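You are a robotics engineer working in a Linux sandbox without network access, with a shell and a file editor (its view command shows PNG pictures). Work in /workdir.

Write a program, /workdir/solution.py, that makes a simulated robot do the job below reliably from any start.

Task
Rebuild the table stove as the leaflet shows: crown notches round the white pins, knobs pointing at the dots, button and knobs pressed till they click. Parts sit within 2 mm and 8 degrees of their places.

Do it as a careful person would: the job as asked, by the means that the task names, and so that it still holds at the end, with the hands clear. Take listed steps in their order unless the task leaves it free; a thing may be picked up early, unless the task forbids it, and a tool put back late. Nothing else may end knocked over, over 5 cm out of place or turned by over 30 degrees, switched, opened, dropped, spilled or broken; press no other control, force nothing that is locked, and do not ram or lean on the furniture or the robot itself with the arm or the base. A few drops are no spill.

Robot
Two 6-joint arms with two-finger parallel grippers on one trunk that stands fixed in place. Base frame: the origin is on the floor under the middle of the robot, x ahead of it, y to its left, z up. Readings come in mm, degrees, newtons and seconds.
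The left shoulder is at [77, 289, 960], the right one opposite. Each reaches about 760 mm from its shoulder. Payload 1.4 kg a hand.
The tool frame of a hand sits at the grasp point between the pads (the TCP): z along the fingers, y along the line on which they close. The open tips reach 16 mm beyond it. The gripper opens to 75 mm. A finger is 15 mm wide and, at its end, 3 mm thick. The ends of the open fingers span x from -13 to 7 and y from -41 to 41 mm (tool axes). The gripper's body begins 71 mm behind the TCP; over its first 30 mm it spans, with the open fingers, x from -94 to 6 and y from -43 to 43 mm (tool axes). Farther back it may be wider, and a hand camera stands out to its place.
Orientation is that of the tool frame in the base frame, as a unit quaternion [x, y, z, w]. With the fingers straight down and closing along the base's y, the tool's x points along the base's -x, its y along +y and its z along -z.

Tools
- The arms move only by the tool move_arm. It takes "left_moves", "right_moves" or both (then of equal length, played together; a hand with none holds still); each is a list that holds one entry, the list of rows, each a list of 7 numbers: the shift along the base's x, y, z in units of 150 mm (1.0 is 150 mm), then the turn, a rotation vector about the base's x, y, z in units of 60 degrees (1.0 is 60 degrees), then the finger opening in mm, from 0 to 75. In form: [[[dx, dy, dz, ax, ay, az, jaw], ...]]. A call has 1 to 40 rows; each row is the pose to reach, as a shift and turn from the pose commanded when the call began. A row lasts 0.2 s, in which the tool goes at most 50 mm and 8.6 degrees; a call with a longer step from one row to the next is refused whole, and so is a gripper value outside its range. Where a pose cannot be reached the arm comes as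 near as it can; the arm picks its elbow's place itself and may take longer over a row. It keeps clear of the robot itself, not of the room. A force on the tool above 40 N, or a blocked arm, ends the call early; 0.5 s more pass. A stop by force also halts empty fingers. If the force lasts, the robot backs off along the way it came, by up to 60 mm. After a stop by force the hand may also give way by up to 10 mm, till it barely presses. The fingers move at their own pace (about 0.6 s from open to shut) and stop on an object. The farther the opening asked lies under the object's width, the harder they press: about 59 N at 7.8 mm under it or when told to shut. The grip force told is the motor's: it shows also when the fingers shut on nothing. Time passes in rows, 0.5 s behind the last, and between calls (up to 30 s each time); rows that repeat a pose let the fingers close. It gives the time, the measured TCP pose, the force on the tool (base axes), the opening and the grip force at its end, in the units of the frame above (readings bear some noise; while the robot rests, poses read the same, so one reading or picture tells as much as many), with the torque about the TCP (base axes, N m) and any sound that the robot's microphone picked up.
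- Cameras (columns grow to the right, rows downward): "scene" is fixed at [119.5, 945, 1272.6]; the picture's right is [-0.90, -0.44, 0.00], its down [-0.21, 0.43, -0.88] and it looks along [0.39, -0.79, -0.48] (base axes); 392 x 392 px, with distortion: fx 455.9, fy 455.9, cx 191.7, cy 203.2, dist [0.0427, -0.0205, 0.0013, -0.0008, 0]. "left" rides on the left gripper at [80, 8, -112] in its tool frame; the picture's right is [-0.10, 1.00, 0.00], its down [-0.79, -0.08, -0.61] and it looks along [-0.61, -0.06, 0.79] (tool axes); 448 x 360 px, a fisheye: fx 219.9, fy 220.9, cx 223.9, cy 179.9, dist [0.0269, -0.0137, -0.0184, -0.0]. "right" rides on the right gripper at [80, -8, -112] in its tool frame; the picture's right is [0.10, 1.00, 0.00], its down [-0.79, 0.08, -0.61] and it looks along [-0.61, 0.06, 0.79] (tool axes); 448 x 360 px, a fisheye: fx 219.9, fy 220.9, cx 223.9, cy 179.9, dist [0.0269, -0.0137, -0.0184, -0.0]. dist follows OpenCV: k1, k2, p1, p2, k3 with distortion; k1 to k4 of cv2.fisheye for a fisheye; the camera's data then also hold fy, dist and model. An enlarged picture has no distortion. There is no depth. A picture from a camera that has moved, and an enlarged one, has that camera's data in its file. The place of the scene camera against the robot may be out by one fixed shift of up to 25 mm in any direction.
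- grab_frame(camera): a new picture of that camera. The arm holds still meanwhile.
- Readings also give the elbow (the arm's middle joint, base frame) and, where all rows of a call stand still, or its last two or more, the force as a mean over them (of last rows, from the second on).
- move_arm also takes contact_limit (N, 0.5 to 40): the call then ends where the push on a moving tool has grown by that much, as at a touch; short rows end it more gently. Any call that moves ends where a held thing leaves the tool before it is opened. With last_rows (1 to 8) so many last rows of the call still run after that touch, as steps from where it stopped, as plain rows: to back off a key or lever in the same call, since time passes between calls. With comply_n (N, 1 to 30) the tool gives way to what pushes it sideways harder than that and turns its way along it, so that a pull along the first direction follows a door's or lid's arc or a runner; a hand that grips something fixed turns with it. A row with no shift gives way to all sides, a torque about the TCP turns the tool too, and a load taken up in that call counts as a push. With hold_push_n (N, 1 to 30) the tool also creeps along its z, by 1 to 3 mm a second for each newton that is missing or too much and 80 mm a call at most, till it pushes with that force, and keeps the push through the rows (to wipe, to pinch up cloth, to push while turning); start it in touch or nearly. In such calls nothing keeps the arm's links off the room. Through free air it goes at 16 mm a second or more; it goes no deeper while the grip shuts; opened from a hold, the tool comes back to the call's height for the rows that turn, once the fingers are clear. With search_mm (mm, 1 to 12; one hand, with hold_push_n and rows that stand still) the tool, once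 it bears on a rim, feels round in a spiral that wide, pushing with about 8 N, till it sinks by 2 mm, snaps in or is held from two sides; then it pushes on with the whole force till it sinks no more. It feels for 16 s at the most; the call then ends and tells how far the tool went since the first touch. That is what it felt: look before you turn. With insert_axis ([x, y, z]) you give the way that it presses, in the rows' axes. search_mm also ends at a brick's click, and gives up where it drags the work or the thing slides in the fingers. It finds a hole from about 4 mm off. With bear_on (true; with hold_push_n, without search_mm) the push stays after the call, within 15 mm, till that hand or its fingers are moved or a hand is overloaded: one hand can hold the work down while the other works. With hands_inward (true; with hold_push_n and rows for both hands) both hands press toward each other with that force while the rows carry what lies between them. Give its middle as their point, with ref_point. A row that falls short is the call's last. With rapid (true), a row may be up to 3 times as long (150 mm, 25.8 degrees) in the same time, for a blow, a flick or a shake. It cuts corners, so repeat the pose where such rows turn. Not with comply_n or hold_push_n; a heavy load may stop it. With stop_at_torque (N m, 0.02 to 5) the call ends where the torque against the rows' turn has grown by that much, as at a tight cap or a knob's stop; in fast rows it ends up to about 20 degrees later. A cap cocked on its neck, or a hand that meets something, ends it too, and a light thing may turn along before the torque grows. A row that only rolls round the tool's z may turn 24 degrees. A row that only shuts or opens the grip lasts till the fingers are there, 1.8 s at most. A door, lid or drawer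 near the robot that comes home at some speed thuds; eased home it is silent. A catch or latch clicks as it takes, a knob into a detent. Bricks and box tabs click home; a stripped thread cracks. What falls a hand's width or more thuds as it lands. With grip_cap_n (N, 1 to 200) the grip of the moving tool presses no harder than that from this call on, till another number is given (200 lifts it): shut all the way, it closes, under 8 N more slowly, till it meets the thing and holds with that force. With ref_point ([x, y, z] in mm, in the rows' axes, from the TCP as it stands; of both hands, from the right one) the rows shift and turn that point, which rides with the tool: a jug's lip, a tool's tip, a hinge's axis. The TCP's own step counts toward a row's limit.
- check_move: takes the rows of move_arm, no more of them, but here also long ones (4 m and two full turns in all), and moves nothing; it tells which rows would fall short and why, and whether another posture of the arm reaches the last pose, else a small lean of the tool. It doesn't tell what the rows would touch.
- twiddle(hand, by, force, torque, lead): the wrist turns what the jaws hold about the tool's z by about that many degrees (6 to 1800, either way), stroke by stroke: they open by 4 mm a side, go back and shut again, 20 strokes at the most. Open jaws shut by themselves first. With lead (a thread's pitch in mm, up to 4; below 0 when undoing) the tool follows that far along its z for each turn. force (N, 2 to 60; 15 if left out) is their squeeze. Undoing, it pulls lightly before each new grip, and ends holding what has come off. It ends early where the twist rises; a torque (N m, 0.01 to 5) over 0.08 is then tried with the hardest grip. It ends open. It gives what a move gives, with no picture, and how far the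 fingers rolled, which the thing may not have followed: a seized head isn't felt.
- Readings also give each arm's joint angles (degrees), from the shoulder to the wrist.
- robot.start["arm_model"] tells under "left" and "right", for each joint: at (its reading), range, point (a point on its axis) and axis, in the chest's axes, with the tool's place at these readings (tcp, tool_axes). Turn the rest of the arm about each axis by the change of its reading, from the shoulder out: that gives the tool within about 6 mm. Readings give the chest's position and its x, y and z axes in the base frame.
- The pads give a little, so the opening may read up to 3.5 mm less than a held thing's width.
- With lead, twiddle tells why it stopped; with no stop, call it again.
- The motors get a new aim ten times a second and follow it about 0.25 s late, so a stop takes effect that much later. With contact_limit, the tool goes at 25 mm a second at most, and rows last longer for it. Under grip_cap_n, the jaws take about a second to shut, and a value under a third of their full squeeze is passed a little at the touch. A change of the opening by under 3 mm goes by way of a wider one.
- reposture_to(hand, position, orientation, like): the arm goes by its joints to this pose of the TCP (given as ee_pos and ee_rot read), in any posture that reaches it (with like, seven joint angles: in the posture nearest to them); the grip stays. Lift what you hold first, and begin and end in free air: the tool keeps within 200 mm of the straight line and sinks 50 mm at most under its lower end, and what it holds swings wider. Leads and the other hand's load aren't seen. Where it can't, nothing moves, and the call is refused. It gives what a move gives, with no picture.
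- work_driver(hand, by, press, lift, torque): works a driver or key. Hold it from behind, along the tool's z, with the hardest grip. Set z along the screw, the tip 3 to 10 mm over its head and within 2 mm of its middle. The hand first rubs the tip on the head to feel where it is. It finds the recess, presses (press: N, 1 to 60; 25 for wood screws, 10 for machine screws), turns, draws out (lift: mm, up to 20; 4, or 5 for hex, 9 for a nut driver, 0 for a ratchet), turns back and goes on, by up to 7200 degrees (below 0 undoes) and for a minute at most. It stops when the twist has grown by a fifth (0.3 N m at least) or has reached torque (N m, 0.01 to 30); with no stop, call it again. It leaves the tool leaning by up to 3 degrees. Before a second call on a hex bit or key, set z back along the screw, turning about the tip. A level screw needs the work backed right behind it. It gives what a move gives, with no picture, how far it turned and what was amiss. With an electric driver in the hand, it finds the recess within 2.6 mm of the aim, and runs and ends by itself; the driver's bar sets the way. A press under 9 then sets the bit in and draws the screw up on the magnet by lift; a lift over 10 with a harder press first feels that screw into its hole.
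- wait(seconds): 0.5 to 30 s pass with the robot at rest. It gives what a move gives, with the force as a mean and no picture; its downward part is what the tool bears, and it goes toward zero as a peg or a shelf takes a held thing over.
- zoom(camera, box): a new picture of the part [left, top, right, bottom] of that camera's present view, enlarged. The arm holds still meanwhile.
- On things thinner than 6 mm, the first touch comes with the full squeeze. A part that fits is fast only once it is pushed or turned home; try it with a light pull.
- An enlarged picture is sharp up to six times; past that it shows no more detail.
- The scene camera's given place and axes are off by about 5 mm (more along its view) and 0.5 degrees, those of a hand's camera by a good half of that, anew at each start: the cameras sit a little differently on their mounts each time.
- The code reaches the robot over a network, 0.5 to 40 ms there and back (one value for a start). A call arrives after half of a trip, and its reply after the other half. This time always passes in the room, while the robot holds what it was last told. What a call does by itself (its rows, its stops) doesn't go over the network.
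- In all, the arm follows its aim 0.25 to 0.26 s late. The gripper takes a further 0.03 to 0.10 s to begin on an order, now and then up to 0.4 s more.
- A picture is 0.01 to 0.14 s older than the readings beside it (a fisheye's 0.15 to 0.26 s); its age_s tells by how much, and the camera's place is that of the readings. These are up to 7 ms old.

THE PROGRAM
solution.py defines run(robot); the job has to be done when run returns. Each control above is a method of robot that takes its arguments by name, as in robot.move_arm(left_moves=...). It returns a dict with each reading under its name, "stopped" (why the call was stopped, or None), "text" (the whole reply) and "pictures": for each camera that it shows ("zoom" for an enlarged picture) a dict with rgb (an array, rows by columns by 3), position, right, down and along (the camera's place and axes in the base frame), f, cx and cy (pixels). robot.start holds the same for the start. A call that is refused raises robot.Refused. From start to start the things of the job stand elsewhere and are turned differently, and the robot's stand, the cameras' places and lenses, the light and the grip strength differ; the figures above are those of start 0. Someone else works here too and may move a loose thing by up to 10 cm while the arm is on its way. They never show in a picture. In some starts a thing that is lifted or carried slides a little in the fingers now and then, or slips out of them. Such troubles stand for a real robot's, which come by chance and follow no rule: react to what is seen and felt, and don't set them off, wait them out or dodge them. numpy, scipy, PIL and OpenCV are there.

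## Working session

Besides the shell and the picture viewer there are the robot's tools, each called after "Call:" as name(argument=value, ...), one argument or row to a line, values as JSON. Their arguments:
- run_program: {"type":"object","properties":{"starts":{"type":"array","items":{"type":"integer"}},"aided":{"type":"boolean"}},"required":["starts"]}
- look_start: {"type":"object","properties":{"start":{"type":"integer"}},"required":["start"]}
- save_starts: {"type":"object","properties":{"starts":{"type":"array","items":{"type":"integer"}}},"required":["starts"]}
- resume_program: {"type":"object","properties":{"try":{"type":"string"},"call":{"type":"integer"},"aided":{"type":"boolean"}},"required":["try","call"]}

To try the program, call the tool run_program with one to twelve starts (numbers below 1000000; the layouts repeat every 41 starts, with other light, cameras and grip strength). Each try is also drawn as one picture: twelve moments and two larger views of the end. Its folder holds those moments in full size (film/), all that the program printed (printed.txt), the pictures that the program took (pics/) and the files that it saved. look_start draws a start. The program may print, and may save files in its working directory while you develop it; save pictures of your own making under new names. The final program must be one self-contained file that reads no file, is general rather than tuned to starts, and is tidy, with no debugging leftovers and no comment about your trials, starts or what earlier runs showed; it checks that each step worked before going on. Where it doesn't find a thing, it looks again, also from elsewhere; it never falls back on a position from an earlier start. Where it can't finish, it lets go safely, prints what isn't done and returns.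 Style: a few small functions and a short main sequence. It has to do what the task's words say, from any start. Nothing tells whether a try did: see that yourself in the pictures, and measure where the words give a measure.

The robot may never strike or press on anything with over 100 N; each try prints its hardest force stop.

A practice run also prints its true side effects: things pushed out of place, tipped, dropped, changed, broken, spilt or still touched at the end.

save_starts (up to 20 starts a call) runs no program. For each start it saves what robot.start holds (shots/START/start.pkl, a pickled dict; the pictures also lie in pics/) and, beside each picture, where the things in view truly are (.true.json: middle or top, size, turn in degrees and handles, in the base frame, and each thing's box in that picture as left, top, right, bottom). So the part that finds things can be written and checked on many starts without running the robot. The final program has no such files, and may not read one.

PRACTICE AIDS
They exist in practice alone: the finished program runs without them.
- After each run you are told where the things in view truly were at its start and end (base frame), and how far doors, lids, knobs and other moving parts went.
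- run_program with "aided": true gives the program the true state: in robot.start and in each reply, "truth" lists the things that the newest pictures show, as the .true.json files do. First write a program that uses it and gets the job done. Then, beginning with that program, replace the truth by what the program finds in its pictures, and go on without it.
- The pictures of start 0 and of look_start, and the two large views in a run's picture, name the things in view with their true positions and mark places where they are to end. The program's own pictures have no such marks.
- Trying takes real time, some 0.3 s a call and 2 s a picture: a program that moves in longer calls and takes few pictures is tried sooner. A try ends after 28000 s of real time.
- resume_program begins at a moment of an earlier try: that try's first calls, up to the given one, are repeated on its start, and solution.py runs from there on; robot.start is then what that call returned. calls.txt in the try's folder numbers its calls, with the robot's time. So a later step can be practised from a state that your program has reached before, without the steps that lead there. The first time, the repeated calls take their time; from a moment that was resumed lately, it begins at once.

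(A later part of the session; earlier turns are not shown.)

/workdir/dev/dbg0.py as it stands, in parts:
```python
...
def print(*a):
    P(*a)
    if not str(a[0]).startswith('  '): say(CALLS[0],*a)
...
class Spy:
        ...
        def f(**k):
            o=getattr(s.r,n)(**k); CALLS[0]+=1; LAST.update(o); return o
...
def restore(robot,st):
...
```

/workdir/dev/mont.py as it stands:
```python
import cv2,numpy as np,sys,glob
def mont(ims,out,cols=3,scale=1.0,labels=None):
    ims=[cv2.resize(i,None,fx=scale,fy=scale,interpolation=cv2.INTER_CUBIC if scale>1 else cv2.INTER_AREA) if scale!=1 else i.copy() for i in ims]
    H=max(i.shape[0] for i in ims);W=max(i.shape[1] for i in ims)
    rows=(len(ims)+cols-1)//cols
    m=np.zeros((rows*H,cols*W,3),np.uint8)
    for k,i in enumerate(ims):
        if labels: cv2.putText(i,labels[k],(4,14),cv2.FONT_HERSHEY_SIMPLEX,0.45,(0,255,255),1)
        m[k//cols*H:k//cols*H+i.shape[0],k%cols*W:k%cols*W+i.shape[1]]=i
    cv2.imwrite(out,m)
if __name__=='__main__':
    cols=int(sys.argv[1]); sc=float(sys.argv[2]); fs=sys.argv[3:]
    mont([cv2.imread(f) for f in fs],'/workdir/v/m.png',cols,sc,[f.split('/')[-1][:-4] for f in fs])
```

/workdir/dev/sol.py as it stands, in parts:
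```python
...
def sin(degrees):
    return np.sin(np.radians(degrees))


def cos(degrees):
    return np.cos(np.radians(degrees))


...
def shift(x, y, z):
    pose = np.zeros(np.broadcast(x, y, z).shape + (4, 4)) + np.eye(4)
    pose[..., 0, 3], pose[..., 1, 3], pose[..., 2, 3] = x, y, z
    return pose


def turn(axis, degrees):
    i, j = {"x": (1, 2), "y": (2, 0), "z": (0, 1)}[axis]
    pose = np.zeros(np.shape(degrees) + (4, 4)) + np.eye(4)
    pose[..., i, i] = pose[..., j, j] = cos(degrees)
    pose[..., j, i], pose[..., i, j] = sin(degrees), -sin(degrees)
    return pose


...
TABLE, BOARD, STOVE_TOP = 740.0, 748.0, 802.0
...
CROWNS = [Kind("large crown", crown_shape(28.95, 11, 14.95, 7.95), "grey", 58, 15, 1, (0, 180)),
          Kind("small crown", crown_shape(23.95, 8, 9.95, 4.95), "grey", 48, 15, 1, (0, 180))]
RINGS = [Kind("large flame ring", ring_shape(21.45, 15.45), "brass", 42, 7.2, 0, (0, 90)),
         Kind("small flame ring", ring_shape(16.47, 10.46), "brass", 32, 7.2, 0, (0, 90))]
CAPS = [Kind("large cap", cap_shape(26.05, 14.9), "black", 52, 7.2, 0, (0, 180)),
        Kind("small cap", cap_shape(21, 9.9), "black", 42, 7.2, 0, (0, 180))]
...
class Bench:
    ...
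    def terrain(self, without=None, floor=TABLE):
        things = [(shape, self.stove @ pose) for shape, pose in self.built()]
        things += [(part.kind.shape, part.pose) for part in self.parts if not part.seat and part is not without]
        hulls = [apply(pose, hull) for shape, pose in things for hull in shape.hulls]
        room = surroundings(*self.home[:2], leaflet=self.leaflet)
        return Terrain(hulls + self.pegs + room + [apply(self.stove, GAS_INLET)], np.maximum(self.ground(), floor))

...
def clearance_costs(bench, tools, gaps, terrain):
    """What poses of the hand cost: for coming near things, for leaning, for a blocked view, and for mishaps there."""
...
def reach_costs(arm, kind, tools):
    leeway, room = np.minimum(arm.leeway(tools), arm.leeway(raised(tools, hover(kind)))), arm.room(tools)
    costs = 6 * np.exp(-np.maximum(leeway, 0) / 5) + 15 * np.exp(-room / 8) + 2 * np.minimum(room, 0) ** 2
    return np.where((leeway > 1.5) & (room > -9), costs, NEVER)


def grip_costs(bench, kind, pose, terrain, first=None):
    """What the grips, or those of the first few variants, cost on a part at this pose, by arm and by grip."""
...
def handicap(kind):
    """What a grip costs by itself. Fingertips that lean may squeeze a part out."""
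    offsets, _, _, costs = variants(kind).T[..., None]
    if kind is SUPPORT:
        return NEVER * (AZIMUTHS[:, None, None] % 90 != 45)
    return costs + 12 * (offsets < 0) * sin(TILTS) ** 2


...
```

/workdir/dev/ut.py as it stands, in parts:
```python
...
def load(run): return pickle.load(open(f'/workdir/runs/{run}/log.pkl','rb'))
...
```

```bash
cd /workdir; cat src/s1_geo.py src/s6_arm.py; cat dev/dbg0.py; cat dev/t93.py
```

```text
"""Rebuilds the table stove in the leaflet's order: crowns, flame rings, caps, pan supports, button and knobs.

Each arm is first calibrated on pictures of the stove. Every part is then found by fitting its shape to the hand
camera's pictures, measured again in the fingers, set on its seat and checked there. Units: mm, degrees, newtons.
Poses are 4 x 4 matrices; most functions also take arrays of them.
"""
from collections import Counter
from contextlib import suppress
from dataclasses import dataclass, replace
from functools import cached_property
from itertools import product

import cv2
import numpy as np
from numpy.linalg import inv, norm
from scipy.ndimage import maximum_filter1d, uniform_filter1d
from scipy.optimize import least_squares
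from scipy.spatial.transform import Rotation


# ---------------------------------------------------------------- geometry

def sin(degrees):
    return np.sin(np.radians(degrees))


def cos(degrees):
    return np.cos(np.radians(degrees))


def angle(y, x):
    return np.degrees(np.arctan2(y, x))


def unit(v):
    return v / (norm(v, axis=-1, keepdims=True) + 1e-12)


def shift(x, y, z):
    pose = np.zeros(np.broadcast(x, y, z).shape + (4, 4)) + np.eye(4)
    pose[..., 0, 3], pose[..., 1, 3], pose[..., 2, 3] = x, y, z
    return pose


def turn(axis, degrees):
    i, j = {"x": (1, 2), "y": (2, 0), "z": (0, 1)}[axis]
    pose = np.zeros(np.shape(degrees) + (4, 4)) + np.eye(4)
    pose[..., i, i] = pose[..., j, j] = cos(degrees)
    pose[..., j, i], pose[..., i, j] = sin(degrees), -sin(degrees)
    return pose


def pose_of(rotation, position):
    pose = shift(*np.moveaxis(np.asarray(position, float), -1, 0))
    pose[..., :3, :3] = rotation.as_matrix()
    return pose


def from_twist(twist):
    """The pose for six numbers: a rotation vector, then a shift."""
    return pose_of(Rotation.from_rotvec(twist[..., :3], degrees=True), twist[..., 3:])


def to_twist(pose):
    return np.concatenate([Rotation.from_matrix(pose[..., :3, :3]).as_rotvec(degrees=True), pose[..., :3, 3]], -1)


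def apply(pose, points):
    points = np.asarray(points, float)
    origin = pose[..., :3, 3] if points.ndim == 1 else pose[..., None, :3, 3]
    return points @ np.swapaxes(pose[..., :3, :3], -1, -2) + origin


def apart(a, b):
    """Distance and angle between two poses."""
    twist = to_twist(inv(a) @ b)
    return norm(twist[3:]), norm(twist[:3])


def lean(pose):
    """Angle between a pose's z axis and the vertical."""
    return np.degrees(np.arccos(np.clip(pose[..., 2, 2], -1, 1)))


def heading(pose):
    return angle(pose[..., 1, 0] - pose[..., 0, 1], pose[..., 0, 0] + pose[..., 1, 1])


def slant(pose):
    """By how much a pose's z axis is off the vertical or the horizontal."""
    return abs((lean(pose) + 45) % 90 - 45)


def matched(pose, like, turns=0):
    """The pose, turned about its axis by steps of a full turn / turns, or freely, to lie nearest to another."""
    step = 360 / turns if turns else 1e-6
    return pose @ turn("z", step * np.round(heading(inv(pose) @ like) / step))


def raised(pose, height):
    return shift(0, 0, height) @ pose


# ---------------------------------------------------------------- an arm with its camera

class Mishap(Exception):
    """A step went wrong in a way that a new look and a new plan may mend."""


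class Dropped(Mishap):
    def __str__(self):
        return "the part slipped out of the fingers"


MISHAPS = (Mishap, ValueError, cv2.error)   # a fit that goes astray may end in a numerical error


class Arm:
    """Moves by true poses: what the motors read is corrected by the flaws that calibration has found.

    flaws: ten numbers for the joints' sag, a twist of the camera on its mount, and a shift of the tool.
    """

    def __init__(self, robot, side):
        self.robot, self.side = robot, side
        self.foot = np.array([60.0, 300.0 if side == "left" else -300.0, 960.0])
        self.flaws, self.jaw, self.sounds, self.white = np.zeros(19), 75.0, "", np.ones(3)
        self.note(robot.start)
        self.aim = self.reading
        self.fisheye = robot.start["pictures"][side]
        self.mount = inv(self.reading) @ self.camera_reading(self.fisheye)

    @staticmethod
    def camera_reading(picture):
        axes = np.transpose([picture["right"], picture["down"], picture["along"]])
        return pose_of(Rotation.from_matrix(axes), picture["position"])

    def note(self, reply):
        self.reading = pose_of(Rotation.from_quat(reply[self.side + "_ee_rot"]), reply[self.side + "_ee_pos"])
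        self.gap = reply[self.side + "_finger_gap"]

    @property
    def joints(self):
        return inverse(self.foot, self.reading)

    @property
    def tool(self):
        return self.tool_at(self.joints)

    @property
    def lens(self):
        """The camera's pose in the tool frame."""
        return self.mount @ from_twist(self.flaws[10:16])

    def tool_at(self, joints):
        return forward(self.foot, joints + sag(self.flaws, joints) + nudge(joints, self.flaws[16:]))

    def joints_near(self, tool):
        joints = inverse(self.foot + self.flaws[16:], tool)
        return joints - sag(self.flaws, joints - sag(self.flaws, joints))

    def joints_for(self, tool):
        """The joint readings at which the tool truly has this pose, or one a few mm nearer if the arm is stretched out."""
        nearer = shift(*np.outer(unit(self.foot - tool[:3, 3]) * [1, 1, 0], range(5))) @ tool
        tool = nearer[np.argmax(self.joints_near(nearer)[:, 2] > JOINT_LOW[2] - 1.5)]
        joints = wanted = self.joints_near(tool)
        for _ in range(5):
            joints = joints + wanted - self.joints_near(self.tool_at(np.maximum(joints, JOINT_LOW - 4)))
        if apart(self.tool_at(joints), tool)[0] > 2:
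            raise Mishap("a place is out of the arm's reach")
        return joints

    def leeway(self, tool):
        """Degrees that are left to the nearest limit of a joint, as it reads or as it truly stands."""
        read, true = self.joints_near(tool), inverse(self.foot, tool)
        steady = 0.33 * (read[..., 2] - ELBOW_OFFSET) - abs(true - read - sag(self.flaws, read))[..., 2]
        both = np.array([read, true])
        return np.minimum(np.minimum(both - JOINT_LOW, JOINT_HIGH - both).min((0, -1)), 2 * steady)

    def room(self, tool):
        """Millimetres that are left till the arm refuses to bring the hand any nearer to the robot's base."""
        x, y, z = np.moveaxis(apply(forward(self.foot, self.joints_near(tool)), HAND_BALLS[:, :3]), -1, 0)
        return (norm(np.maximum([x - 153, abs(y) - 416, z - 842], 0), axis=0) - HAND_BALLS[:, 3]).min(-1)

    def rows(self, readings):
        turns = Rotation.from_matrix(readings[:, :3, :3] @ self.aim[:3, :3].T).as_rotvec(degrees=True)
        rows = np.c_[(readings[:, :3, 3] - self.aim[:3, 3]) / 150, turns / 60, np.full(len(turns), self.jaw)]
        return {self.side + "_moves": [rows.tolist()]}

    def play(self, readings, **options):
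        """Commands these poses, one a row."""
        try:
            reply = self.robot.move_arm(**self.rows(readings), **options)
        except self.robot.Refused as refusal:
            raise Mishap(f"a move was refused: {refusal}") from None
        self.note(reply)
        self.sounds += reply["text"].partition("heard:")[2].partition("\n")[0]
        self.aim = self.reading if reply["stopped"] or "out of reach" in reply["text"] else readings[-1]
        if "left the tool" in reply["text"]:
            raise Dropped
        return reply

    def slide(self, target, step=12.0, **options):
        """Moves on a straight line by as much as the tool is off the target, and comes to rest."""
        end = forward(self.foot, self.joints_for(target))
        way = end[:3, 3] - self.reading[:3, 3]
        spin = Rotation.from_matrix(end[:3, :3] @ self.reading[:3, :3].T).as_rotvec(degrees=True)
        count = int(max(norm(way) / step, norm(spin) / 5)) + 1
        parts = np.minimum(np.arange(1, count + 3)[:, None] / count, 1)
        turned = Rotation.from_rotvec(parts * spin, degrees=True) * Rotation.from_matrix(self.aim[:3, :3])
        return self.play(pose_of(turned, self.aim[:3, 3] + parts * way), **options)

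    def settle(self, target, step=12.0, within=0.8):
        """Slides to the target and takes out what friction leaves. Gives way at once if something holds the hand back."""
        for _ in range(3):
            if self.slide(target, step)["stopped"] or apart(self.aim, self.reading)[0] > 11.5:
                self.play(self.aim @ from_twist(np.outer([0.3, 0.65, 1, 1], to_twist(inv(self.aim) @ self.reading))))
                raise Mishap("something is in the hand's way")
            if apart(self.tool, target)[0] < within:
                break

    def clear_way(self, target, terrain, load):
        """Joint angles on a way that the shoulder lifts just enough to clear the terrain. A load rises only where it has to."""
        def lifted(lifts):
            return straight - lifts[..., None] * np.eye(6)[1]

        def shortfall(lifts, clearance, lowest=0):
            tools = self.tool_at(lifted(lifts))
            return np.maximum(terrain.depth(apply(tools, points), 16).max(-1) + clearance, lowest - tools[..., 2, 3]).clip(0)

        straight = np.linspace(inverse(self.foot, self.aim), self.joints_for(target), 30)
        points = np.vstack([hand_points(self.gap), np.reshape(load, (-1, 3))])
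        options = np.outer(range(0, 33, 4), np.ones(30))
        if len(load):
            levels = np.arange(-15, 33, 1.5)
            needed = levels[shortfall(levels[:, None], 24, min(self.tool[2, 3], target[2, 3])).argmin(0)]
            needed[[0, -1]] = 0
            options = np.vstack([options, uniform_filter1d(maximum_filter1d(needed, 5), 3)])
        way = lifted(options[(shortfall(options, 15).max(1) + options.mean(1) / 100).argmin()])
        return np.vstack([np.linspace(straight[0], way[0], 30), way, np.linspace(way[-1], straight[-1], 30)])

    def paced(self, way, pace):
        """Poses to command, one a row, along a way of joint angles."""
        poses = forward(self.foot, way)
        steps = to_twist(inv(poses[:-1]) @ poses[1:])
        rows = np.cumsum(np.r_[0, np.maximum(norm(steps[:, 3:], axis=1) / 40, norm(steps[:, :3], axis=1) / 7) / pace + 1e-9])
        count = int(rows[-1]) + 1
        times = np.r_[np.arange(1, count), count - 0.3, count, count, count] * rows[-1] / count
        return forward(self.foot, np.stack([np.interp(times, rows, joint) for joint in way.T], 1))

    def travel(self, target, terrain, load=()):
        """Goes to a pose in free air. A load, given by points in the tool frame, is carried slowly."""
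        for attempt in range(3):
            poses = self.paced(self.clear_way(target, terrain, load), 0.4 if len(load) else 1)
            stopped = any(self.play(chunk)["stopped"] for chunk in np.array_split(poses, len(poses) // 24 + 1))
            distance, turned = apart(self.tool, target)
            if distance < 7 and turned < 2.5:
                return True
            self.aim = self.reading
            if stopped and attempt:
                break
        return False

    def set_jaw(self, opening, rows=1, **options):
        self.jaw = float(np.clip(opening, 0, 75))
        return self.play(np.array([self.aim] * rows), **options)

    def look(self, points):
        """An enlarged picture that takes in these points."""
        x, y, z = apply(inv(self.tool @ self.lens), points).T
        spread = self.fisheye["f"] * np.arctan2(np.hypot(x, y), z) / np.hypot(x, y)
        pixels = np.c_[self.fisheye["cx"] + x * spread, self.fisheye["cy"] + y * spread]
        size = np.array(np.shape(self.fisheye["rgb"])[1::-1])
        low, high = np.clip(pixels.min(0), 0, size), np.clip(pixels.max(0), 0, size)
        half = np.clip((high - low).max() / 2, 38, 160)
        middle = np.clip((low + high) / 2, half, size - half)
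        picture = self.robot.zoom(camera=self.side, box=np.r_[middle - half, middle + half].tolist())["pictures"]["zoom"]
        self.reading = self.camera_reading(picture) @ inv(self.mount)
        view = View(picture, self.tool @ self.lens, self.white)
        view.cover([apply(self.tool, hull) for hull in finger_hulls(self.gap)])
        return view




# ---- development hooks
import pickle, time, traceback, os, re
np.set_printoptions(precision=2, suppress=True, linewidth=170)
LOG=[]; MOVES=[]; T0=time.time(); LAST={}; CALLS=[0]; BENCH=[]; VIEW=[]
ALL=open('all.txt','w'); say=print
def P(*a): say('%4d %4.0f'%(CALLS[0],LAST.get('clock',0)),*a,file=ALL,flush=True)
def print(*a):
    P(*a)
    if not str(a[0]).startswith('  '): say(CALLS[0],*a)
def wrap(name,owner=None):
    def deco(f):
        old=getattr(owner,name) if owner else globals()[name]
        new=lambda *a,**k:f(old,*a,**k)
        setattr(owner,name,new) if owner else globals().__setitem__(name,new)
    return deco
class Spy:
    def __init__(s,r): s.r=r; s.start=r.start; s.Refused=r.Refused
    def __getattr__(s,n):
        def f(**k):
            o=getattr(s.r,n)(**k); CALLS[0]+=1; LAST.update(o); return o
        return f
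@wrap('look',Arm)
def _(old,self,points):
    v=old(self,points); v.n=len(LOG); v.tool=self.tool
    LOG.append(dict(kind='look',side=self.side,rgb=v.rgb,f=v.focal,c=v.centre,pose=v.pose.copy(),reading=self.reading.copy(),gap=self.gap,flaws=self.flaws.copy(),mount=self.mount,tool=self.tool,tag=traceback.extract_stack()[-3].name,fits=[],call=CALLS[0],white=self.white.copy(),truth=LAST.get('truth'))); VIEW[:]=[v]; return v
def extra(r): return ' | '.join(l for l in r['text'].split('\n') if l.strip() and not l.startswith(('left_','right_','chest','clock','left joints','right joints')))[:230]
@wrap('note',Arm)
def _(old,self,reply):
    old(self,reply); self.force=np.array(reply[self.side+'_contact_force'])
@wrap('play',Arm)
def _(old,self,readings,**o):
    try: r=old(self,readings,**o)
    except Mishap as m: P('  move raised',m,'z %.1f'%self.tool[2,3],'gap',self.gap,extra(LAST)); raise
    d=apart(self.reading,readings[-1]); x=extra(r); MOVES.append(dict(call=CALLS[0],side=self.side,stack=[f.name for f in traceback.extract_stack() if f.name not in ('_','<lambda>')][-4:],cmd=readings[-1],aim=self.aim,reading=self.reading,tool=self.tool,F=self.force,gap=self.gap,stopped=r['stopped']))
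    if r['stopped'] or d[0]>12 or 'hold_push_n' in o or re.search('reach|short|sound|click|thud|heard',x): P('  move',self.side[0],{k:v for k,v in o.items() if k!='insert_axis'},np.array(d),'z %.1f'%self.tool[2,3],'F',self.force,x)
    return r
@wrap('find_stove')
def _(old,view,sides=(1,-1)):
    r=old(view,sides)
    if not r: P('no stove in',view.n)
    return r
def note(view,kind,fit): LOG[view.n]['fits'].append((kind.name,fit.pose,fit.score))
@wrap('track')
def _(old,view,kind,pose,play,*k):
    f=old(view,kind,pose,play,*k); LOG[view.n]['prior']=pose; note(view,kind,f); P('  v%d'%view.n,LOG[view.n]['tag'],'%.2f'%f.score,to_twist(inv(pose)@f.pose).round(1)); return f
@wrap('close_in')
def _(old,view,shape,*a):
    f=old(view,shape,*a)
    if isinstance(shape,Assembly): view.stoves=getattr(view,'stoves',[])+[f]
    return f
@wrap('seat_seen')
def _(old,bench,leg,seat,pose):
    try: return old(bench,leg,seat,pose)
    finally:
        view=VIEW[0]; f=max(view.stoves,key=lambda f:f.score); LOG[view.n]['fits'].append(('stove',f.pose,f.score))
        LOG[view.n].update(part=(seat.kind.name,pose),built=[(p.kind.name,p.seat.pose) for p in bench.parts if p.seat],large=bench.large_side,seat=seat.pose,stove=bench.stove)
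        P('  v%d'%view.n,'stove %.2f'%f.score,to_twist(inv(bench.stove@seat.pose)@f.pose@seat.pose).round(1))
@wrap('identify')
def _(old,bench,view,spot,kinds):
    LOG[view.n].update(spot=spot,kinds=[k.name for k in kinds],state=snapshot(bench)); r=old(bench,view,spot,kinds)
    for k,f in sorted(r,key=lambda c:c[1].score): note(view,k,f)
    P('v%d'%view.n,spot.round(),*(['%s %.2f %s tilt %.0f;'%(k.name,f.score,f.pose[:3,3].round(),lean(f.pose)) for k,f in r] or ['nothing'])); return r
@wrap('move')
def _(old,bench,leg,seat):
    P('LEG',leg.way,leg.part.kind.name,leg.arm.side,'cost %.1f tilt %.0f off %.0f'%(leg.cost,180-lean(leg.grip),norm(apply(leg.grip,leg.part.kind.pinch)[:2])),leg.part.pose[:3,3].round(),'->',leg.goal[:3,3].round()); old(bench,leg,seat)
@wrap('pick')
def _(old,leg):
    try: old(leg)
    finally:
        if leg.held is not None: P('  gap %.1f'%leg.arm.gap,'off',to_twist(leg.grip@leg.held).round(1))
@wrap('misplacement')
def _(old,bench,leg):
    m=old(bench,leg); P('  seated?',leg.part.kind.name,(m/(6,5.5,2.4,4.5,.7)).round(2)); return m
@wrap('colour_share')
def _(old,view,kind,pose):
    c=old(view,kind,pose)
    if traceback.extract_stack()[-3].name=='shows_under': P('  brass %.2f'%c,'px',((view.silhouette(hulls_of(kind,pose))&view.clear)>0).sum(),'facing %.2f'%facing(view,kind,pose))
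    return c
@wrap('review')
def _(old,bench):
    P('REVIEW'); s=bench.stove; old(bench); P('  reviewed',to_twist(inv(s)@bench.stove).round(1))
@wrap('scan')
def _(old,bench,area):
    LOG.append(snapshot(bench)); v=old(bench,area); P('scan',len(v),'views',[k.name for k in bench.missing()][:3]); return v
@wrap('press')
def _(old,arm,target,seat):
    n=CALLS[0]; r=old(arm,target,seat); P('  press',r,'calls',CALLS[0]-n,(arm.tool-target)[:3,3].round(1),'F',arm.force); return r
@wrap('lower')
def _(old,arm,target,*a):
    s=old(arm,target,*a)
    if abs(s)>1.2: P('  lower short %.1f'%s,(arm.tool-target)[:2,3].round(1),'F',arm.force)
    return s
@wrap('insert')
def _(old,arm,target,seat):
    n=CALLS[0]; r=old(arm,target,seat); P('  insert',r,'calls',CALLS[0]-n,(arm.tool-target)[:3,3].round(1),'F',arm.force); return r
def snapshot(b):
    ar=[dict(white=a.white,flaws=a.flaws,jaw=a.jaw,aim=a.aim,mount=a.mount,fisheye={k:(v if k!='rgb' else np.zeros((360,448,0))) for k,v in a.fisheye.items()}) for a in b.arms]
    return dict(kind='state',call=CALLS[0],arms=ar,stove=b.stove,home=b.home,leaflet=b.leaflet,large=b.large_side,boards=list(b.boards),pegs=list(b.pegs),working=b.arms.index(b.working) if b.working else None,
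                parts=[(p.kind.name,p.pose,p.seat.pose if p.seat else None) for p in b.parts])
def restore(robot,st):
    arms=[]
    for side,d in zip(('left','right'),st['arms']):
        a=Arm.__new__(Arm); a.robot,a.side=robot,side; a.foot=np.array([60.,300. if side=='left' else -300.,960.]); a.white=np.ones(3); a.__dict__.update(d); a.sounds=''; arms.append(a)
        if robot: a.note(robot.start)
        else: a.reading=a.aim; a.gap=a.jaw
    b=Bench(arms,st['stove'],st['large']); b.leaflet=st.get('leaflet'); b.home,b.boards,b.pegs=st['home'],st['boards'],st['pegs']; b.working=None if st['working'] is None else arms[st['working']]
    K={k.name:k for k in KINDS}; seats=b.seats
    b.parts=[Part(K[n],p,None if s is None else min((t for t in seats if t.kind is K[n]),key=lambda t:norm(t.pose-s))) for n,p,s in st['parts']]
    return b
@wrap('plan')
def _(old,bench,part,seat):
    LOG.append(snapshot(bench)); return old(bench,part,seat)
@wrap('find_leaflet')
def _(old,bench):
    n=CALLS[0]; old(bench); P('leaflet',None if bench.leaflet is None else (apply(bench.leaflet,[92,0,0]).round(),heading(bench.leaflet).round()),'calls',CALLS[0]-n)
@wrap('survey')
def _(old,bench):
    P('stove',bench.home.round(1),'%.1f'%heading(bench.stove),bench.large_side,'c',[a.flaws[16:].round() for a in bench.arms]); old(bench)
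@wrap('run')
def _(old,robot):
    robot=Spy(robot)
    try:
        old(robot)
    except Exception: print(traceback.format_exc()[-900:])
    finally:
        pickle.dump(LOG,open('log.pkl','wb')); pickle.dump(MOVES,open('moves.pkl','wb')); print('END calls',CALLS[0],'pics',sum(e['kind']=='look' for e in LOG),'real %.0f cpu %.0f'%(time.time()-T0,time.process_time()))
# old and new plans on logged states
from ut import *
import sol, sol_037 as O
from multiprocessing import Pool
src=open('dbg0.py').read().split("def restore")[1].split("@wrap")[0].join(["def restore",""])
exec(src,sol.__dict__); exec(src,O.__dict__)
def desc(l):
    k=l.part.kind; pin=apply(l.grip,k.pinch)
    return '%s %s c%4.0f tilt %3.0f off %d z %.1f'%(l.way,l.arm.side[0],l.cost,180-lean(l.grip),round(norm(pin[:2])),pin[2])
def one(f):
    L=pickle.load(open(f,'rb')); out=[]
    for st in [e for e in L if e['kind']=='state' and len(e['parts'])==11]:
        r=[]
        for M in (O,sol):
            b=M.restore(None,st); seat=(b.empty_seats() or [None])[0]
            if not seat or seat.kind is M.SUPPORT: break
            r.append(desc(M.plan(b,b.loose(seat.kind)[0],seat)))
        if r: out.append((f.split('start')[1].split('/')[0],seat.kind.name,b.loose(seat.kind)[0].middle.round(),*r))
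    return out
if __name__=='__main__':
    R=sum(Pool(4).map(one,[f for a in sys.argv[1:] for f in sorted(glob.glob(f'/workdir/runs/{a}/log.pkl'))]),[])
    print(len(R),'plans; fingertip old',sum('off 5' in r[3] for r in R),'new',sum('off 5' in r[4] for r in R))
    for r in R:
        if r[3][12:]!=r[4][12:] or 'off 5' in r[4]: print(*r,sep=' | ')
```

```bash
cd /workdir; sed -n 1,135p src/s8_bench.py; grep -n "^def " src/s8_bench.py; sed -n '/^def go_over/,/^def identify/p;/^def look_for_lost/,/^def survey/p' src/s8_bench.py; cat dev/build.sh; cat dev/ed.py; grep -n "jaw" src/s7_cal.py src/s8_bench.py
```

```text
# ---------------------------------------------------------------- what stands where

@dataclass(eq=False)
class Seat:
    kind: Kind
    pose: np.ndarray    # in the stove's frame
    depth: float        # how far the part sinks from its first touch


@dataclass(eq=False)
class Part:
    kind: Kind
    pose: np.ndarray
    seat: Seat = None

    @property
    def middle(self):
        return apply(self.pose, self.kind.shape.middle)


def seats_of(stove, large_side):
    """The seats in the leaflet's order; within a step the farthest comes first."""
    burners = large_side * BURNER_Y, -large_side * BURNER_Y
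    steps = [[Seat(kind, shift(0, y, height), depth) for kind, y in zip(kinds, burners)]
             for kinds, height, depth in ((CROWNS, 1.85, 12), (RINGS, 23, 4.5), (CAPS, 28.6, 5.5), ([SUPPORT] * 2, 0.2, 5))]
    steps.append([Seat(kind, shift(STEM_X, y, 1), 10) for kind, y in ((BUTTON, 0), (KNOB, BURNER_Y), (KNOB, -BURNER_Y))])
    return [seat for step in steps for seat in sorted(step, key=lambda seat: -(stove @ seat.pose)[0, 3])]


class Bench:
    """All that is known of the table. Only one arm works at a time; the other is parked."""

    def __init__(self, arms, stove, large_side):
        self.arms, self.stove, self.large_side = arms, stove, large_side
        self.home, self.seats = apply(stove, STOVE_MIDDLE), seats_of(stove, large_side)
        self.boards, self.pegs, self.parts, self.mishaps = [], [], [], []
        self.leaflet, self.working, self.lost, self.doubted = None, None, [], False
        self.lookouts = {arm: lookouts(arm, self.terrain(), 20000) for arm in arms}

    def fitted(self, seats):
        return [part for seat in seats for part in self.parts if part.seat is seat]

    def empty_seats(self):
        return [seat for seat in self.seats if not self.fitted([seat])]

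    def fitted_over(self, seat):
        """The parts of later steps on the same burner."""
        return self.fitted(other for other in self.seats[self.seats.index(seat) + 1:] if norm((other.pose - seat.pose)[:2]) < 1)

    def loose(self, kind):
        return [part for part in self.parts if part.kind is kind and not part.seat]

    def in_the_way(self, seat):
        """The loose parts that lie on the stove at a seat, the highest first."""
        parts = [part for part in self.parts if not part.seat and part.middle[2] > STOVE_TOP
                 and norm((part.middle - (self.stove @ seat.pose)[:3, 3])[:2]) < part.kind.shape.radius + seat.kind.shape.radius]
        return sorted(parts, key=lambda part: -apply(part.pose, part.kind.shape.points)[:, 2].max())

    def forget(self, part):
        self.parts.remove(part)
        self.lost.append(part)

    def missing(self):
        return [kind for kind in KINDS if sum(part.kind is kind for part in self.parts) < kind.count]

    def built(self):
        """Shape and pose, in the stove's frame, of the stove and of all that is fitted to it."""
        return [(STOVE_SHAPES[self.large_side], np.eye(4))] + [(part.kind.shape, part.seat.pose) for part in self.parts if part.seat]

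    def ground(self):
        """The heights of the flat tops on which a part can lie."""
        return Terrain(self.boards + [apply(self.stove, STOVE_BOX)]).heights

    def terrain(self, without=None, floor=TABLE):
        things = [(shape, self.stove @ pose) for shape, pose in self.built()]
        things += [(part.kind.shape, part.pose) for part in self.parts if not part.seat and part is not without]
        hulls = [apply(pose, hull) for shape, pose in things for hull in shape.hulls]
        room = surroundings(*self.home[:2], leaflet=self.leaflet)
        return Terrain(hulls + self.pegs + room + [apply(self.stove, GAS_INLET)], np.maximum(self.ground(), floor))

    def use(self, arm):
        if self.working not in (None, arm):
            park(self.working, self.terrain(floor=830))
        self.working = arm


# ---------------------------------------------------------------- finding the parts

def sight(arm, tools, spots, terrain):
    """For each tool pose, which of the spots its camera shows well: near, steeply, past the fingers and unhidden."""
    cameras = tools @ arm.lens
    x, y, z = np.moveaxis(apply(inv(cameras), spots), -1, 0)
    i, j = np.nonzero((abs(x) < 0.66 * z) & (y < -0.15 * z) & (y > -0.85 * z))
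    eyes = cameras[i, :3, 3]
    good = (norm(eyes - spots[j], axis=1) < np.minimum(430, (eyes - spots[j])[:, 2] / 0.7)) & unhidden(spots[j], eyes, terrain)
    shown = np.zeros(x.shape, np.float32)
    shown[i[good], j[good]] = 1
    return shown


def unhidden(spots, eye, terrain):
    return np.all([terrain.depth(spots + part * (eye - spots), 2) < 0 for part in (0, 0.05, 0.1, 0.17, 0.27, 0.4, 0.6)], 0)


def flatten(view, places, terrain):
    """The picture's colours at the cells of the map, and which cells it shows."""
    pixels = view.project(places).astype(np.float32)
    shown = cv2.remap(view.clear, pixels, None, cv2.INTER_NEAREST) > 0
    shown[shown] = unhidden(places[shown] + [0, 0, 1], view.eye, terrain)
    return cv2.remap(view.colours, pixels, None, cv2.INTER_LINEAR, borderMode=cv2.BORDER_REPLICATE), shown


def cell_offsets(count):
    """The cells round a middle one, in mm, as complex numbers."""
    return 2 * (np.arange(-count, count + 1)[:, None] + 1j * np.arange(-count, count + 1))


def likeness(kinds, colours, shown):
    """For each kind, how much there is round each cell of a circle of edges and of a patch of its colour."""
    dx, dy = (cv2.Sobel(colours, -1, *order) / (8 * np.sqrt(colours + 8)) for order in ((0, 1), (1, 0)))
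    edges = np.square(dx + 1j * dy).sum(2) * shown
    edges /= abs(edges) + 0.25
    layers = []
    for kind in kinds:
        radius = 64 if kind is SUPPORT else kind.width / 2
        z = cell_offsets(int(0.6 * radius) + 8)
        ring = np.exp(2j * np.angle(z) - 0.5 * ((abs(z) - radius) / min(1 + 0.08 * radius, 3.5)) ** 2)
        rounds = (cv2.filter2D(edges.real, -1, ring.real) + cv2.filter2D(edges.imag, -1, ring.imag)) / abs(ring).sum()
        inside, around = abs(abs(z) - radius) < 5 if kind is SUPPORT else abs(z) < radius, abs(abs(z) - 1.2 * radius - 10) < 4
        patch = cv2.filter2D(tint(colours, kind.colour) * shown, -1, inside / inside.sum() - around / around.sum())
        layers.append(rounds * (1 if kind in CROWNS else np.clip(0.3 + 4 * patch, 0.3, 1)) + patch)
    return np.array(layers, np.float32)

23:def seats_of(stove, large_side):
91:def sight(arm, tools, spots, terrain):
103:def unhidden(spots, eye, terrain):
107:def flatten(view, places, terrain):
115:def cell_offsets(count):
120:def likeness(kinds, colours, shown):
137:def scan(bench, area):
158:def find_boards(bench, views):
180:def laid(kind, poses):
186:def attitudes(kind, rest):
194:def best_fit(view, kind, poses, play):
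212:def steadied(view, kind, fit, axis=None):
222:def facing(view, kind, pose):
227:def headed(view, kind, fit, least):
233:def shades(view, pose, rings):
238:def lacks_hole(view, kind, pose):
244:def right_side_up(view, kind, fit):
256:def hulls_of(kind, pose):
261:def colour_share(view, kind, pose):
267:def belief(view, kind, fit):
273:def hide_by_stove(bench, view, point):
279:def resting(bench, kind, pose, way=(0, 0, 1)):
286:def identify(bench, view, spot, kinds):
302:def alike(one, other):
306:def go_over(bench, spot, avoid=(), aslant=False, distance=250):
322:def close_up(bench, spot, radius, avoid=()):
326:def inspect(bench, spot, like, looks=1):
342:def gather(bench, views, area):
357:def table_area(bench, middle=None):
365:def find_leaflet(bench):
382:def survey(bench):
392:def look_all_over(bench, kind):
398:def look_for_lost(bench):
def go_over(bench, spot, avoid=(), aslant=False, distance=250):
    """Takes a camera to where it has a good view of a spot, if possible not near the eyes to avoid."""
    options, terrain = [], bench.terrain()
    for arm in bench.arms:
        joints, tools = bench.lookouts[arm]
        eyes = (tools @ arm.lens)[:, :3, 3]
        costs = view_costs(arm, tools, spot, distance, aslant) + 20 * ~unhidden(spot + [0, 0, 25], eyes, terrain)
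        costs += abs(joints - arm.joints).max(1) / 30 + 3 * (arm is not bench.working)
        costs += sum(8 * np.exp(-(norm(eyes - eye, axis=1) / 100) ** 2) for eye in avoid)
        options.append((costs.min(), arm, tools[costs.argmin()]))
    _, arm, tool = min(options, key=lambda option: option[0])
    bench.use(arm)
    arm.travel(tool, bench.terrain(floor=830))
    return arm


def close_up(bench, spot, radius, avoid=()):
    return go_over(bench, spot, avoid).look(np.vstack([circle(*spot + [0, 0, z], radius) for z in (0, 0.5 * radius)]))


def inspect(bench, spot, like, looks=1):
    """Takes so many close looks at a spot on the ground for a missing part, and one more if in doubt. Whether there is one."""
    def merit(candidate):
        return (candidate[1].score - 0.4) * candidate[1].count ** 0.5 * (0.8 if lean(candidate[1].pose) > 50 else 1)

    kinds, eyes, found = [kind for kind in bench.missing() if alike(kind, like)], [], []
    while len(eyes) < looks + bool(found) and not (found and max(found, key=merit)[1].score > 0.6):
        view = close_up(bench, spot, 95 if like is SUPPORT else 52, eyes)
        found += identify(bench, view, spot, kinds)
        eyes.append(view.eye)
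    if found:
        kind, fit = max(found, key=merit)
        bench.parts.append(Part(kind, fit.pose))
    return bool(found)


def gather(bench, views, area):
    """Inspects the likeliest things in these pictures, till no part is missing or too many looks were in vain."""
    ground, terrain, kinds, in_vain = bench.ground(), bench.terrain(), bench.missing(), 0
    places, merits = Terrain.places(ground), np.zeros((len(kinds),) + Terrain.SIZE, np.float32)
    for view in views:
        merits = np.maximum(merits, likeness(kinds, *flatten(view, places + [0, 0, 14], terrain)))
    merits *= area * np.where(terrain.heights > ground + 1, 0.6, 1)
    while merits.max() > 0.33 and in_vain < 7:
        k, i, j = np.unravel_index(merits.argmax(), merits.shape)
        in_vain += not inspect(bench, places[i, j], kinds[k])
        merits[[alike(kind, kinds[k]) for kind in kinds]] *= norm(places[..., :2] - places[i, j, :2], axis=2) > 20
        merits[[kind not in bench.missing() for kind in kinds]] = 0
        merits[[kind is not SUPPORT for kind in kinds]] *= np.where(bench.terrain().widened[6] > terrain.widened[6], 0.3, 1)


def table_area(bench, middle=None):
    """The cells in which a part may lie: on the table and within reach, and near the middle if one is given."""
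    places = Terrain.places(0)
    x, y, _ = np.moveaxis(places, -1, 0)
    area = (x > bench.home[0] - 260) & (y < 730) & (np.hypot(x - 60, abs(y) - 300) < 750)
    return area if middle is None else area & (np.hypot(x - middle[0], y - middle[1]) < 150)


def find_leaflet(bench):
    """Puts the leaflet on the map: where there is plain paper all round inside its edge, and none outside."""
    x, y, yaw = np.mgrid[-60:61:4, -110:111:4, -12:13:1.5].reshape(3, -1)
    guess, eyes = behind_stove(*bench.home[:2]), []
    poses = guess @ shift(x, y, 0) @ turn("z", yaw)
    while bench.leaflet is None and len(eyes) < 4:
        arm = go_over(bench, apply(guess, [20, 0, 150]), eyes, aslant=True, distance=400)
        view = arm.look(apply(guess, leaflet_border(80)))
        pixels = [view.project(apply(poses, leaflet_border(margin))).astype(np.float32) for margin in (-4, 4)]
        inside, outside = (np.log(cv2.remap(view.tones, ring, None, cv2.INTER_LINEAR) + 8) for ring in pixels)
        paper = np.median(inside, 1, keepdims=True)
        inside, outside = (np.minimum(norm(ring - paper, axis=2) / 0.5, 1) for ring in (inside, outside))
        merits = ((outside - inside) * view.shows(pixels[1])).mean(1)
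        bench.leaflet = poses[merits.argmax()] if merits.max() > 0.45 else None
        eyes.append(view.eye)


def survey(bench):
    find_leaflet(bench)
    area = table_area(bench) & (bench.ground() < STOVE_TOP)
    views = scan(bench, area)
    find_boards(bench, views)
    gather(bench, views, area)
    if bench.missing():
        gather(bench, scan(bench, area), area)


def look_all_over(bench, kind):
    for area in [table_area(bench)] * 2:
        if kind in bench.missing():
            gather(bench, scan(bench, area), area)


def look_for_lost(bench):
def look_for_lost(bench):
    """Searches for each lost part where it was last, and then round there."""
    """Searches for each lost part where it was last, and then round there."""
    while bench.lost:
    while bench.lost:
        part = bench.lost.pop()
        part = bench.lost.pop()
        spot = np.r_[part.middle[:2], bench.ground()[tuple(Terrain.cells(part.middle))]]
        spot = np.r_[part.middle[:2], bench.ground()[tuple(Terrain.cells(part.middle))]]
        if part.kind in bench.missing():
        if part.kind in bench.missing():
            inspect(bench, spot, part.kind, 3 if spot[2] > BOARD else 1)
            inspect(bench, spot, part.kind, 3 if spot[2] > BOARD else 1)
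        if part.kind in bench.missing():
        if part.kind in bench.missing():
            gather(bench, scan(bench, table_area(bench, spot)), table_area(bench, spot))
            gather(bench, scan(bench, table_area(bench, spot)), table_area(bench, spot))
#!/bin/bash
# usage: build.sh [extra files appended]; makes dev/sol.py (library) and solution.py
cd /workdir
python - <<'PY'
import glob, re
text = "".join(open(f).read() for f in sorted(glob.glob("src/s*.py")))
text = re.sub(r"\n+(# -{20,} [^\n]*)\n+", r"\n\n\n\1\n\n", text).rstrip("\n") + "\n"
open("dev/sol.py", "w").write(text)
PY
cat dev/sol.py "$@" > solution.py
def sub(f,a,b):
    f='/workdir/'+f; s=open(f).read(); assert s.count(a)==1,(f,a,s.count(a)); open(f,'w').write(s.replace(a,b))
def between(f,a,b,new):
    f='/workdir/'+f; s=open(f).read(); i=s.index(a); j=s.index(b,i) if b else len(s); open(f,'w').write(s[:i]+new+s[j:])
```

```bash
cd /workdir/dev; cat > t94.py <<'E'
from ut import *
import sol
from sol import *
src=open('dbg0.py').read().split("def restore")[1].split("@wrap")[0].join(["def restore",""])
exec(src,sol.__dict__)
for s in (36,77,0):
    L=pickle.load(open(f'/workdir/runs/040_start{s}/log.pkl','rb'))
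    st=[e for e in L if e['kind']=='state' and len(e['parts'])==11][0]
    b=sol.restore(None,st); b.parts=[]
    T=b.terrain()
    for kind in (RINGS[0],CROWNS[1],CAPS[1]):
        out=[]
        for d in range(660,781,10):
            xy=np.array([60,-300])+d*np.array([cos(8),sin(8)])
            pose=shift(*xy,TABLE)
            c=(grip_costs(b,kind,pose,T)+handicap(kind)).min()
            tl=np.arange(30,76,2.5); rl=np.arange(-100,101,10)
            tools=shift(*xy,TABLE+kind.shape.height-(5 if kind in RINGS else 0))@turn('z',np.arange(-40,61,5)[:,None,None])@turn('y',180-tl[:,None])@turn('z',rl)@shift(-3,0,-16)
            cs=clearance_costs(b,tools.reshape(-1,4,4),(0,),T)+reach_costs(b.arms[1],kind,tools.reshape(-1,4,4))
            i=np.unravel_index(cs.argmin(),tools.shape[:3])
            out.append('%d:%.0f|%.0f(t%d r%d)'%(d,min(c,999),min(cs.min(),999),tl[i[1]],rl[i[2]]))
        print(s,kind.name,*out)
E
python t94.py
```

```text
36 large flame ring 660:5|1(t35 r-100) 670:6|2(t37 r100) 680:7|2(t40 r100) 690:11|2(t42 r100) 700:21|3(t45 r90) 710:50|3(t47 r-90) 720:999|4(t52 r-90) 730:999|5(t55 r-90) 740:999|7(t57 r-90) 750:999|51(t62 r-90) 760:999|999(t32 r100) 770:999|999(t30 r-100) 780:999|999(t30 r-100)
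36 small crown 660:5|1(t35 r100) 670:5|2(t37 r100) 680:6|2(t40 r100) 690:8|2(t42 r100) 700:9|2(t45 r100) 710:21|3(t50 r-100) 720:61|3(t50 r-100) 730:999|4(t55 r-100) 740:999|5(t60 r-90) 750:999|6(t65 r-90) 760:999|10(t70 r-90) 770:999|999(t30 r-100) 780:999|999(t30 r-100)
36 small cap 660:5|1(t35 r100) 670:6|2(t37 r100) 680:7|2(t40 r100) 690:11|2(t42 r100) 700:21|2(t45 r100) 710:50|3(t47 r-100) 720:999|3(t52 r-90) 730:999|4(t55 r-90) 740:999|6(t60 r-90) 750:999|15(t62 r-90) 760:999|999(t32 r100) 770:999|999(t30 r-100) 780:999|999(t30 r-100)
77 large flame ring 660:6|2(t37 r-100) 670:7|2(t40 r-100) 680:12|2(t45 r-90) 690:22|3(t47 r-90) 700:52|3(t50 r90) 710:999|4(t52 r90) 720:999|5(t55 r90) 730:999|8(t60 r80) 740:999|999(t30 r100) 750:999|999(t30 r100) 760:999|999(t32 r100) 770:999|999(t30 r-100) 780:999|999(t30 r-100)
77 small crown 660:5|2(t37 r-100) 670:6|2(t42 r-100) 680:9|2(t45 r-100) 690:10|2(t47 r-100) 700:21|3(t47 r-100) 710:62|3(t52 r-100) 720:999|4(t55 r-100) 730:999|5(t62 r90) 740:999|7(t65 r90) 750:999|34(t72 r-90) 760:999|999(t32 r100) 770:999|999(t30 r-100) 780:999|999(t30 r-100)
77 small cap 660:6|2(t37 r-100) 670:7|2(t40 r-100) 680:12|2(t45 r-100) 690:22|3(t47 r-100) 700:52|3(t47 r-100) 710:999|4(t52 r90) 720:999|5(t55 r90) 730:999|6(t60 r90) 740:999|17(t65 r80) 750:999|999(t30 r100) 760:999|999(t32 r100) 770:999|999(t30 r-100) 780:999|999(t30 r-100)
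0 large flame ring 660:10|3(t35 r-80) 670:6|2(t37 r80) 680:6|2(t37 r90) 690:8|2(t42 r90) 700:20|2(t45 r90) 710:67|3(t47 r-90) 720:999|4(t50 r-90) 730:999|5(t52 r-90) 740:999|12(t57 r-70) 750:999|53(t65 r-70) 760:999|999(t30 r100) 770:999|999(t30 r100) 780:999|999(t30 r100)
0 small crown 660:4|1(t35 r100) 670:5|2(t37 r100) 680:5|2(t40 r-100) 690:8|2(t42 r-100) 700:13|2(t45 r-100) 710:24|2(t47 r-100) 720:60|3(t50 r-100) 730:999|4(t52 r-90) 740:999|4(t57 r-90) 750:999|6(t60 r-90) 760:999|9(t67 r90) 770:999|999(t30 r100) 780:999|999(t30 r100)
0 small cap 660:10|1(t32 r-100) 670:6|2(t37 r-90) 680:6|2(t40 r90) 690:8|2(t40 r100) 700:20|2(t42 r100) 710:67|3(t47 r-90) 720:999|3(t50 r90) 730:999|4(t52 r-90) 740:999|6(t55 r-90) 750:999|18(t62 r-80) 760:999|44(t67 r80) 770:999|999(t30 r100) 780:999|999(t30 r100)
```

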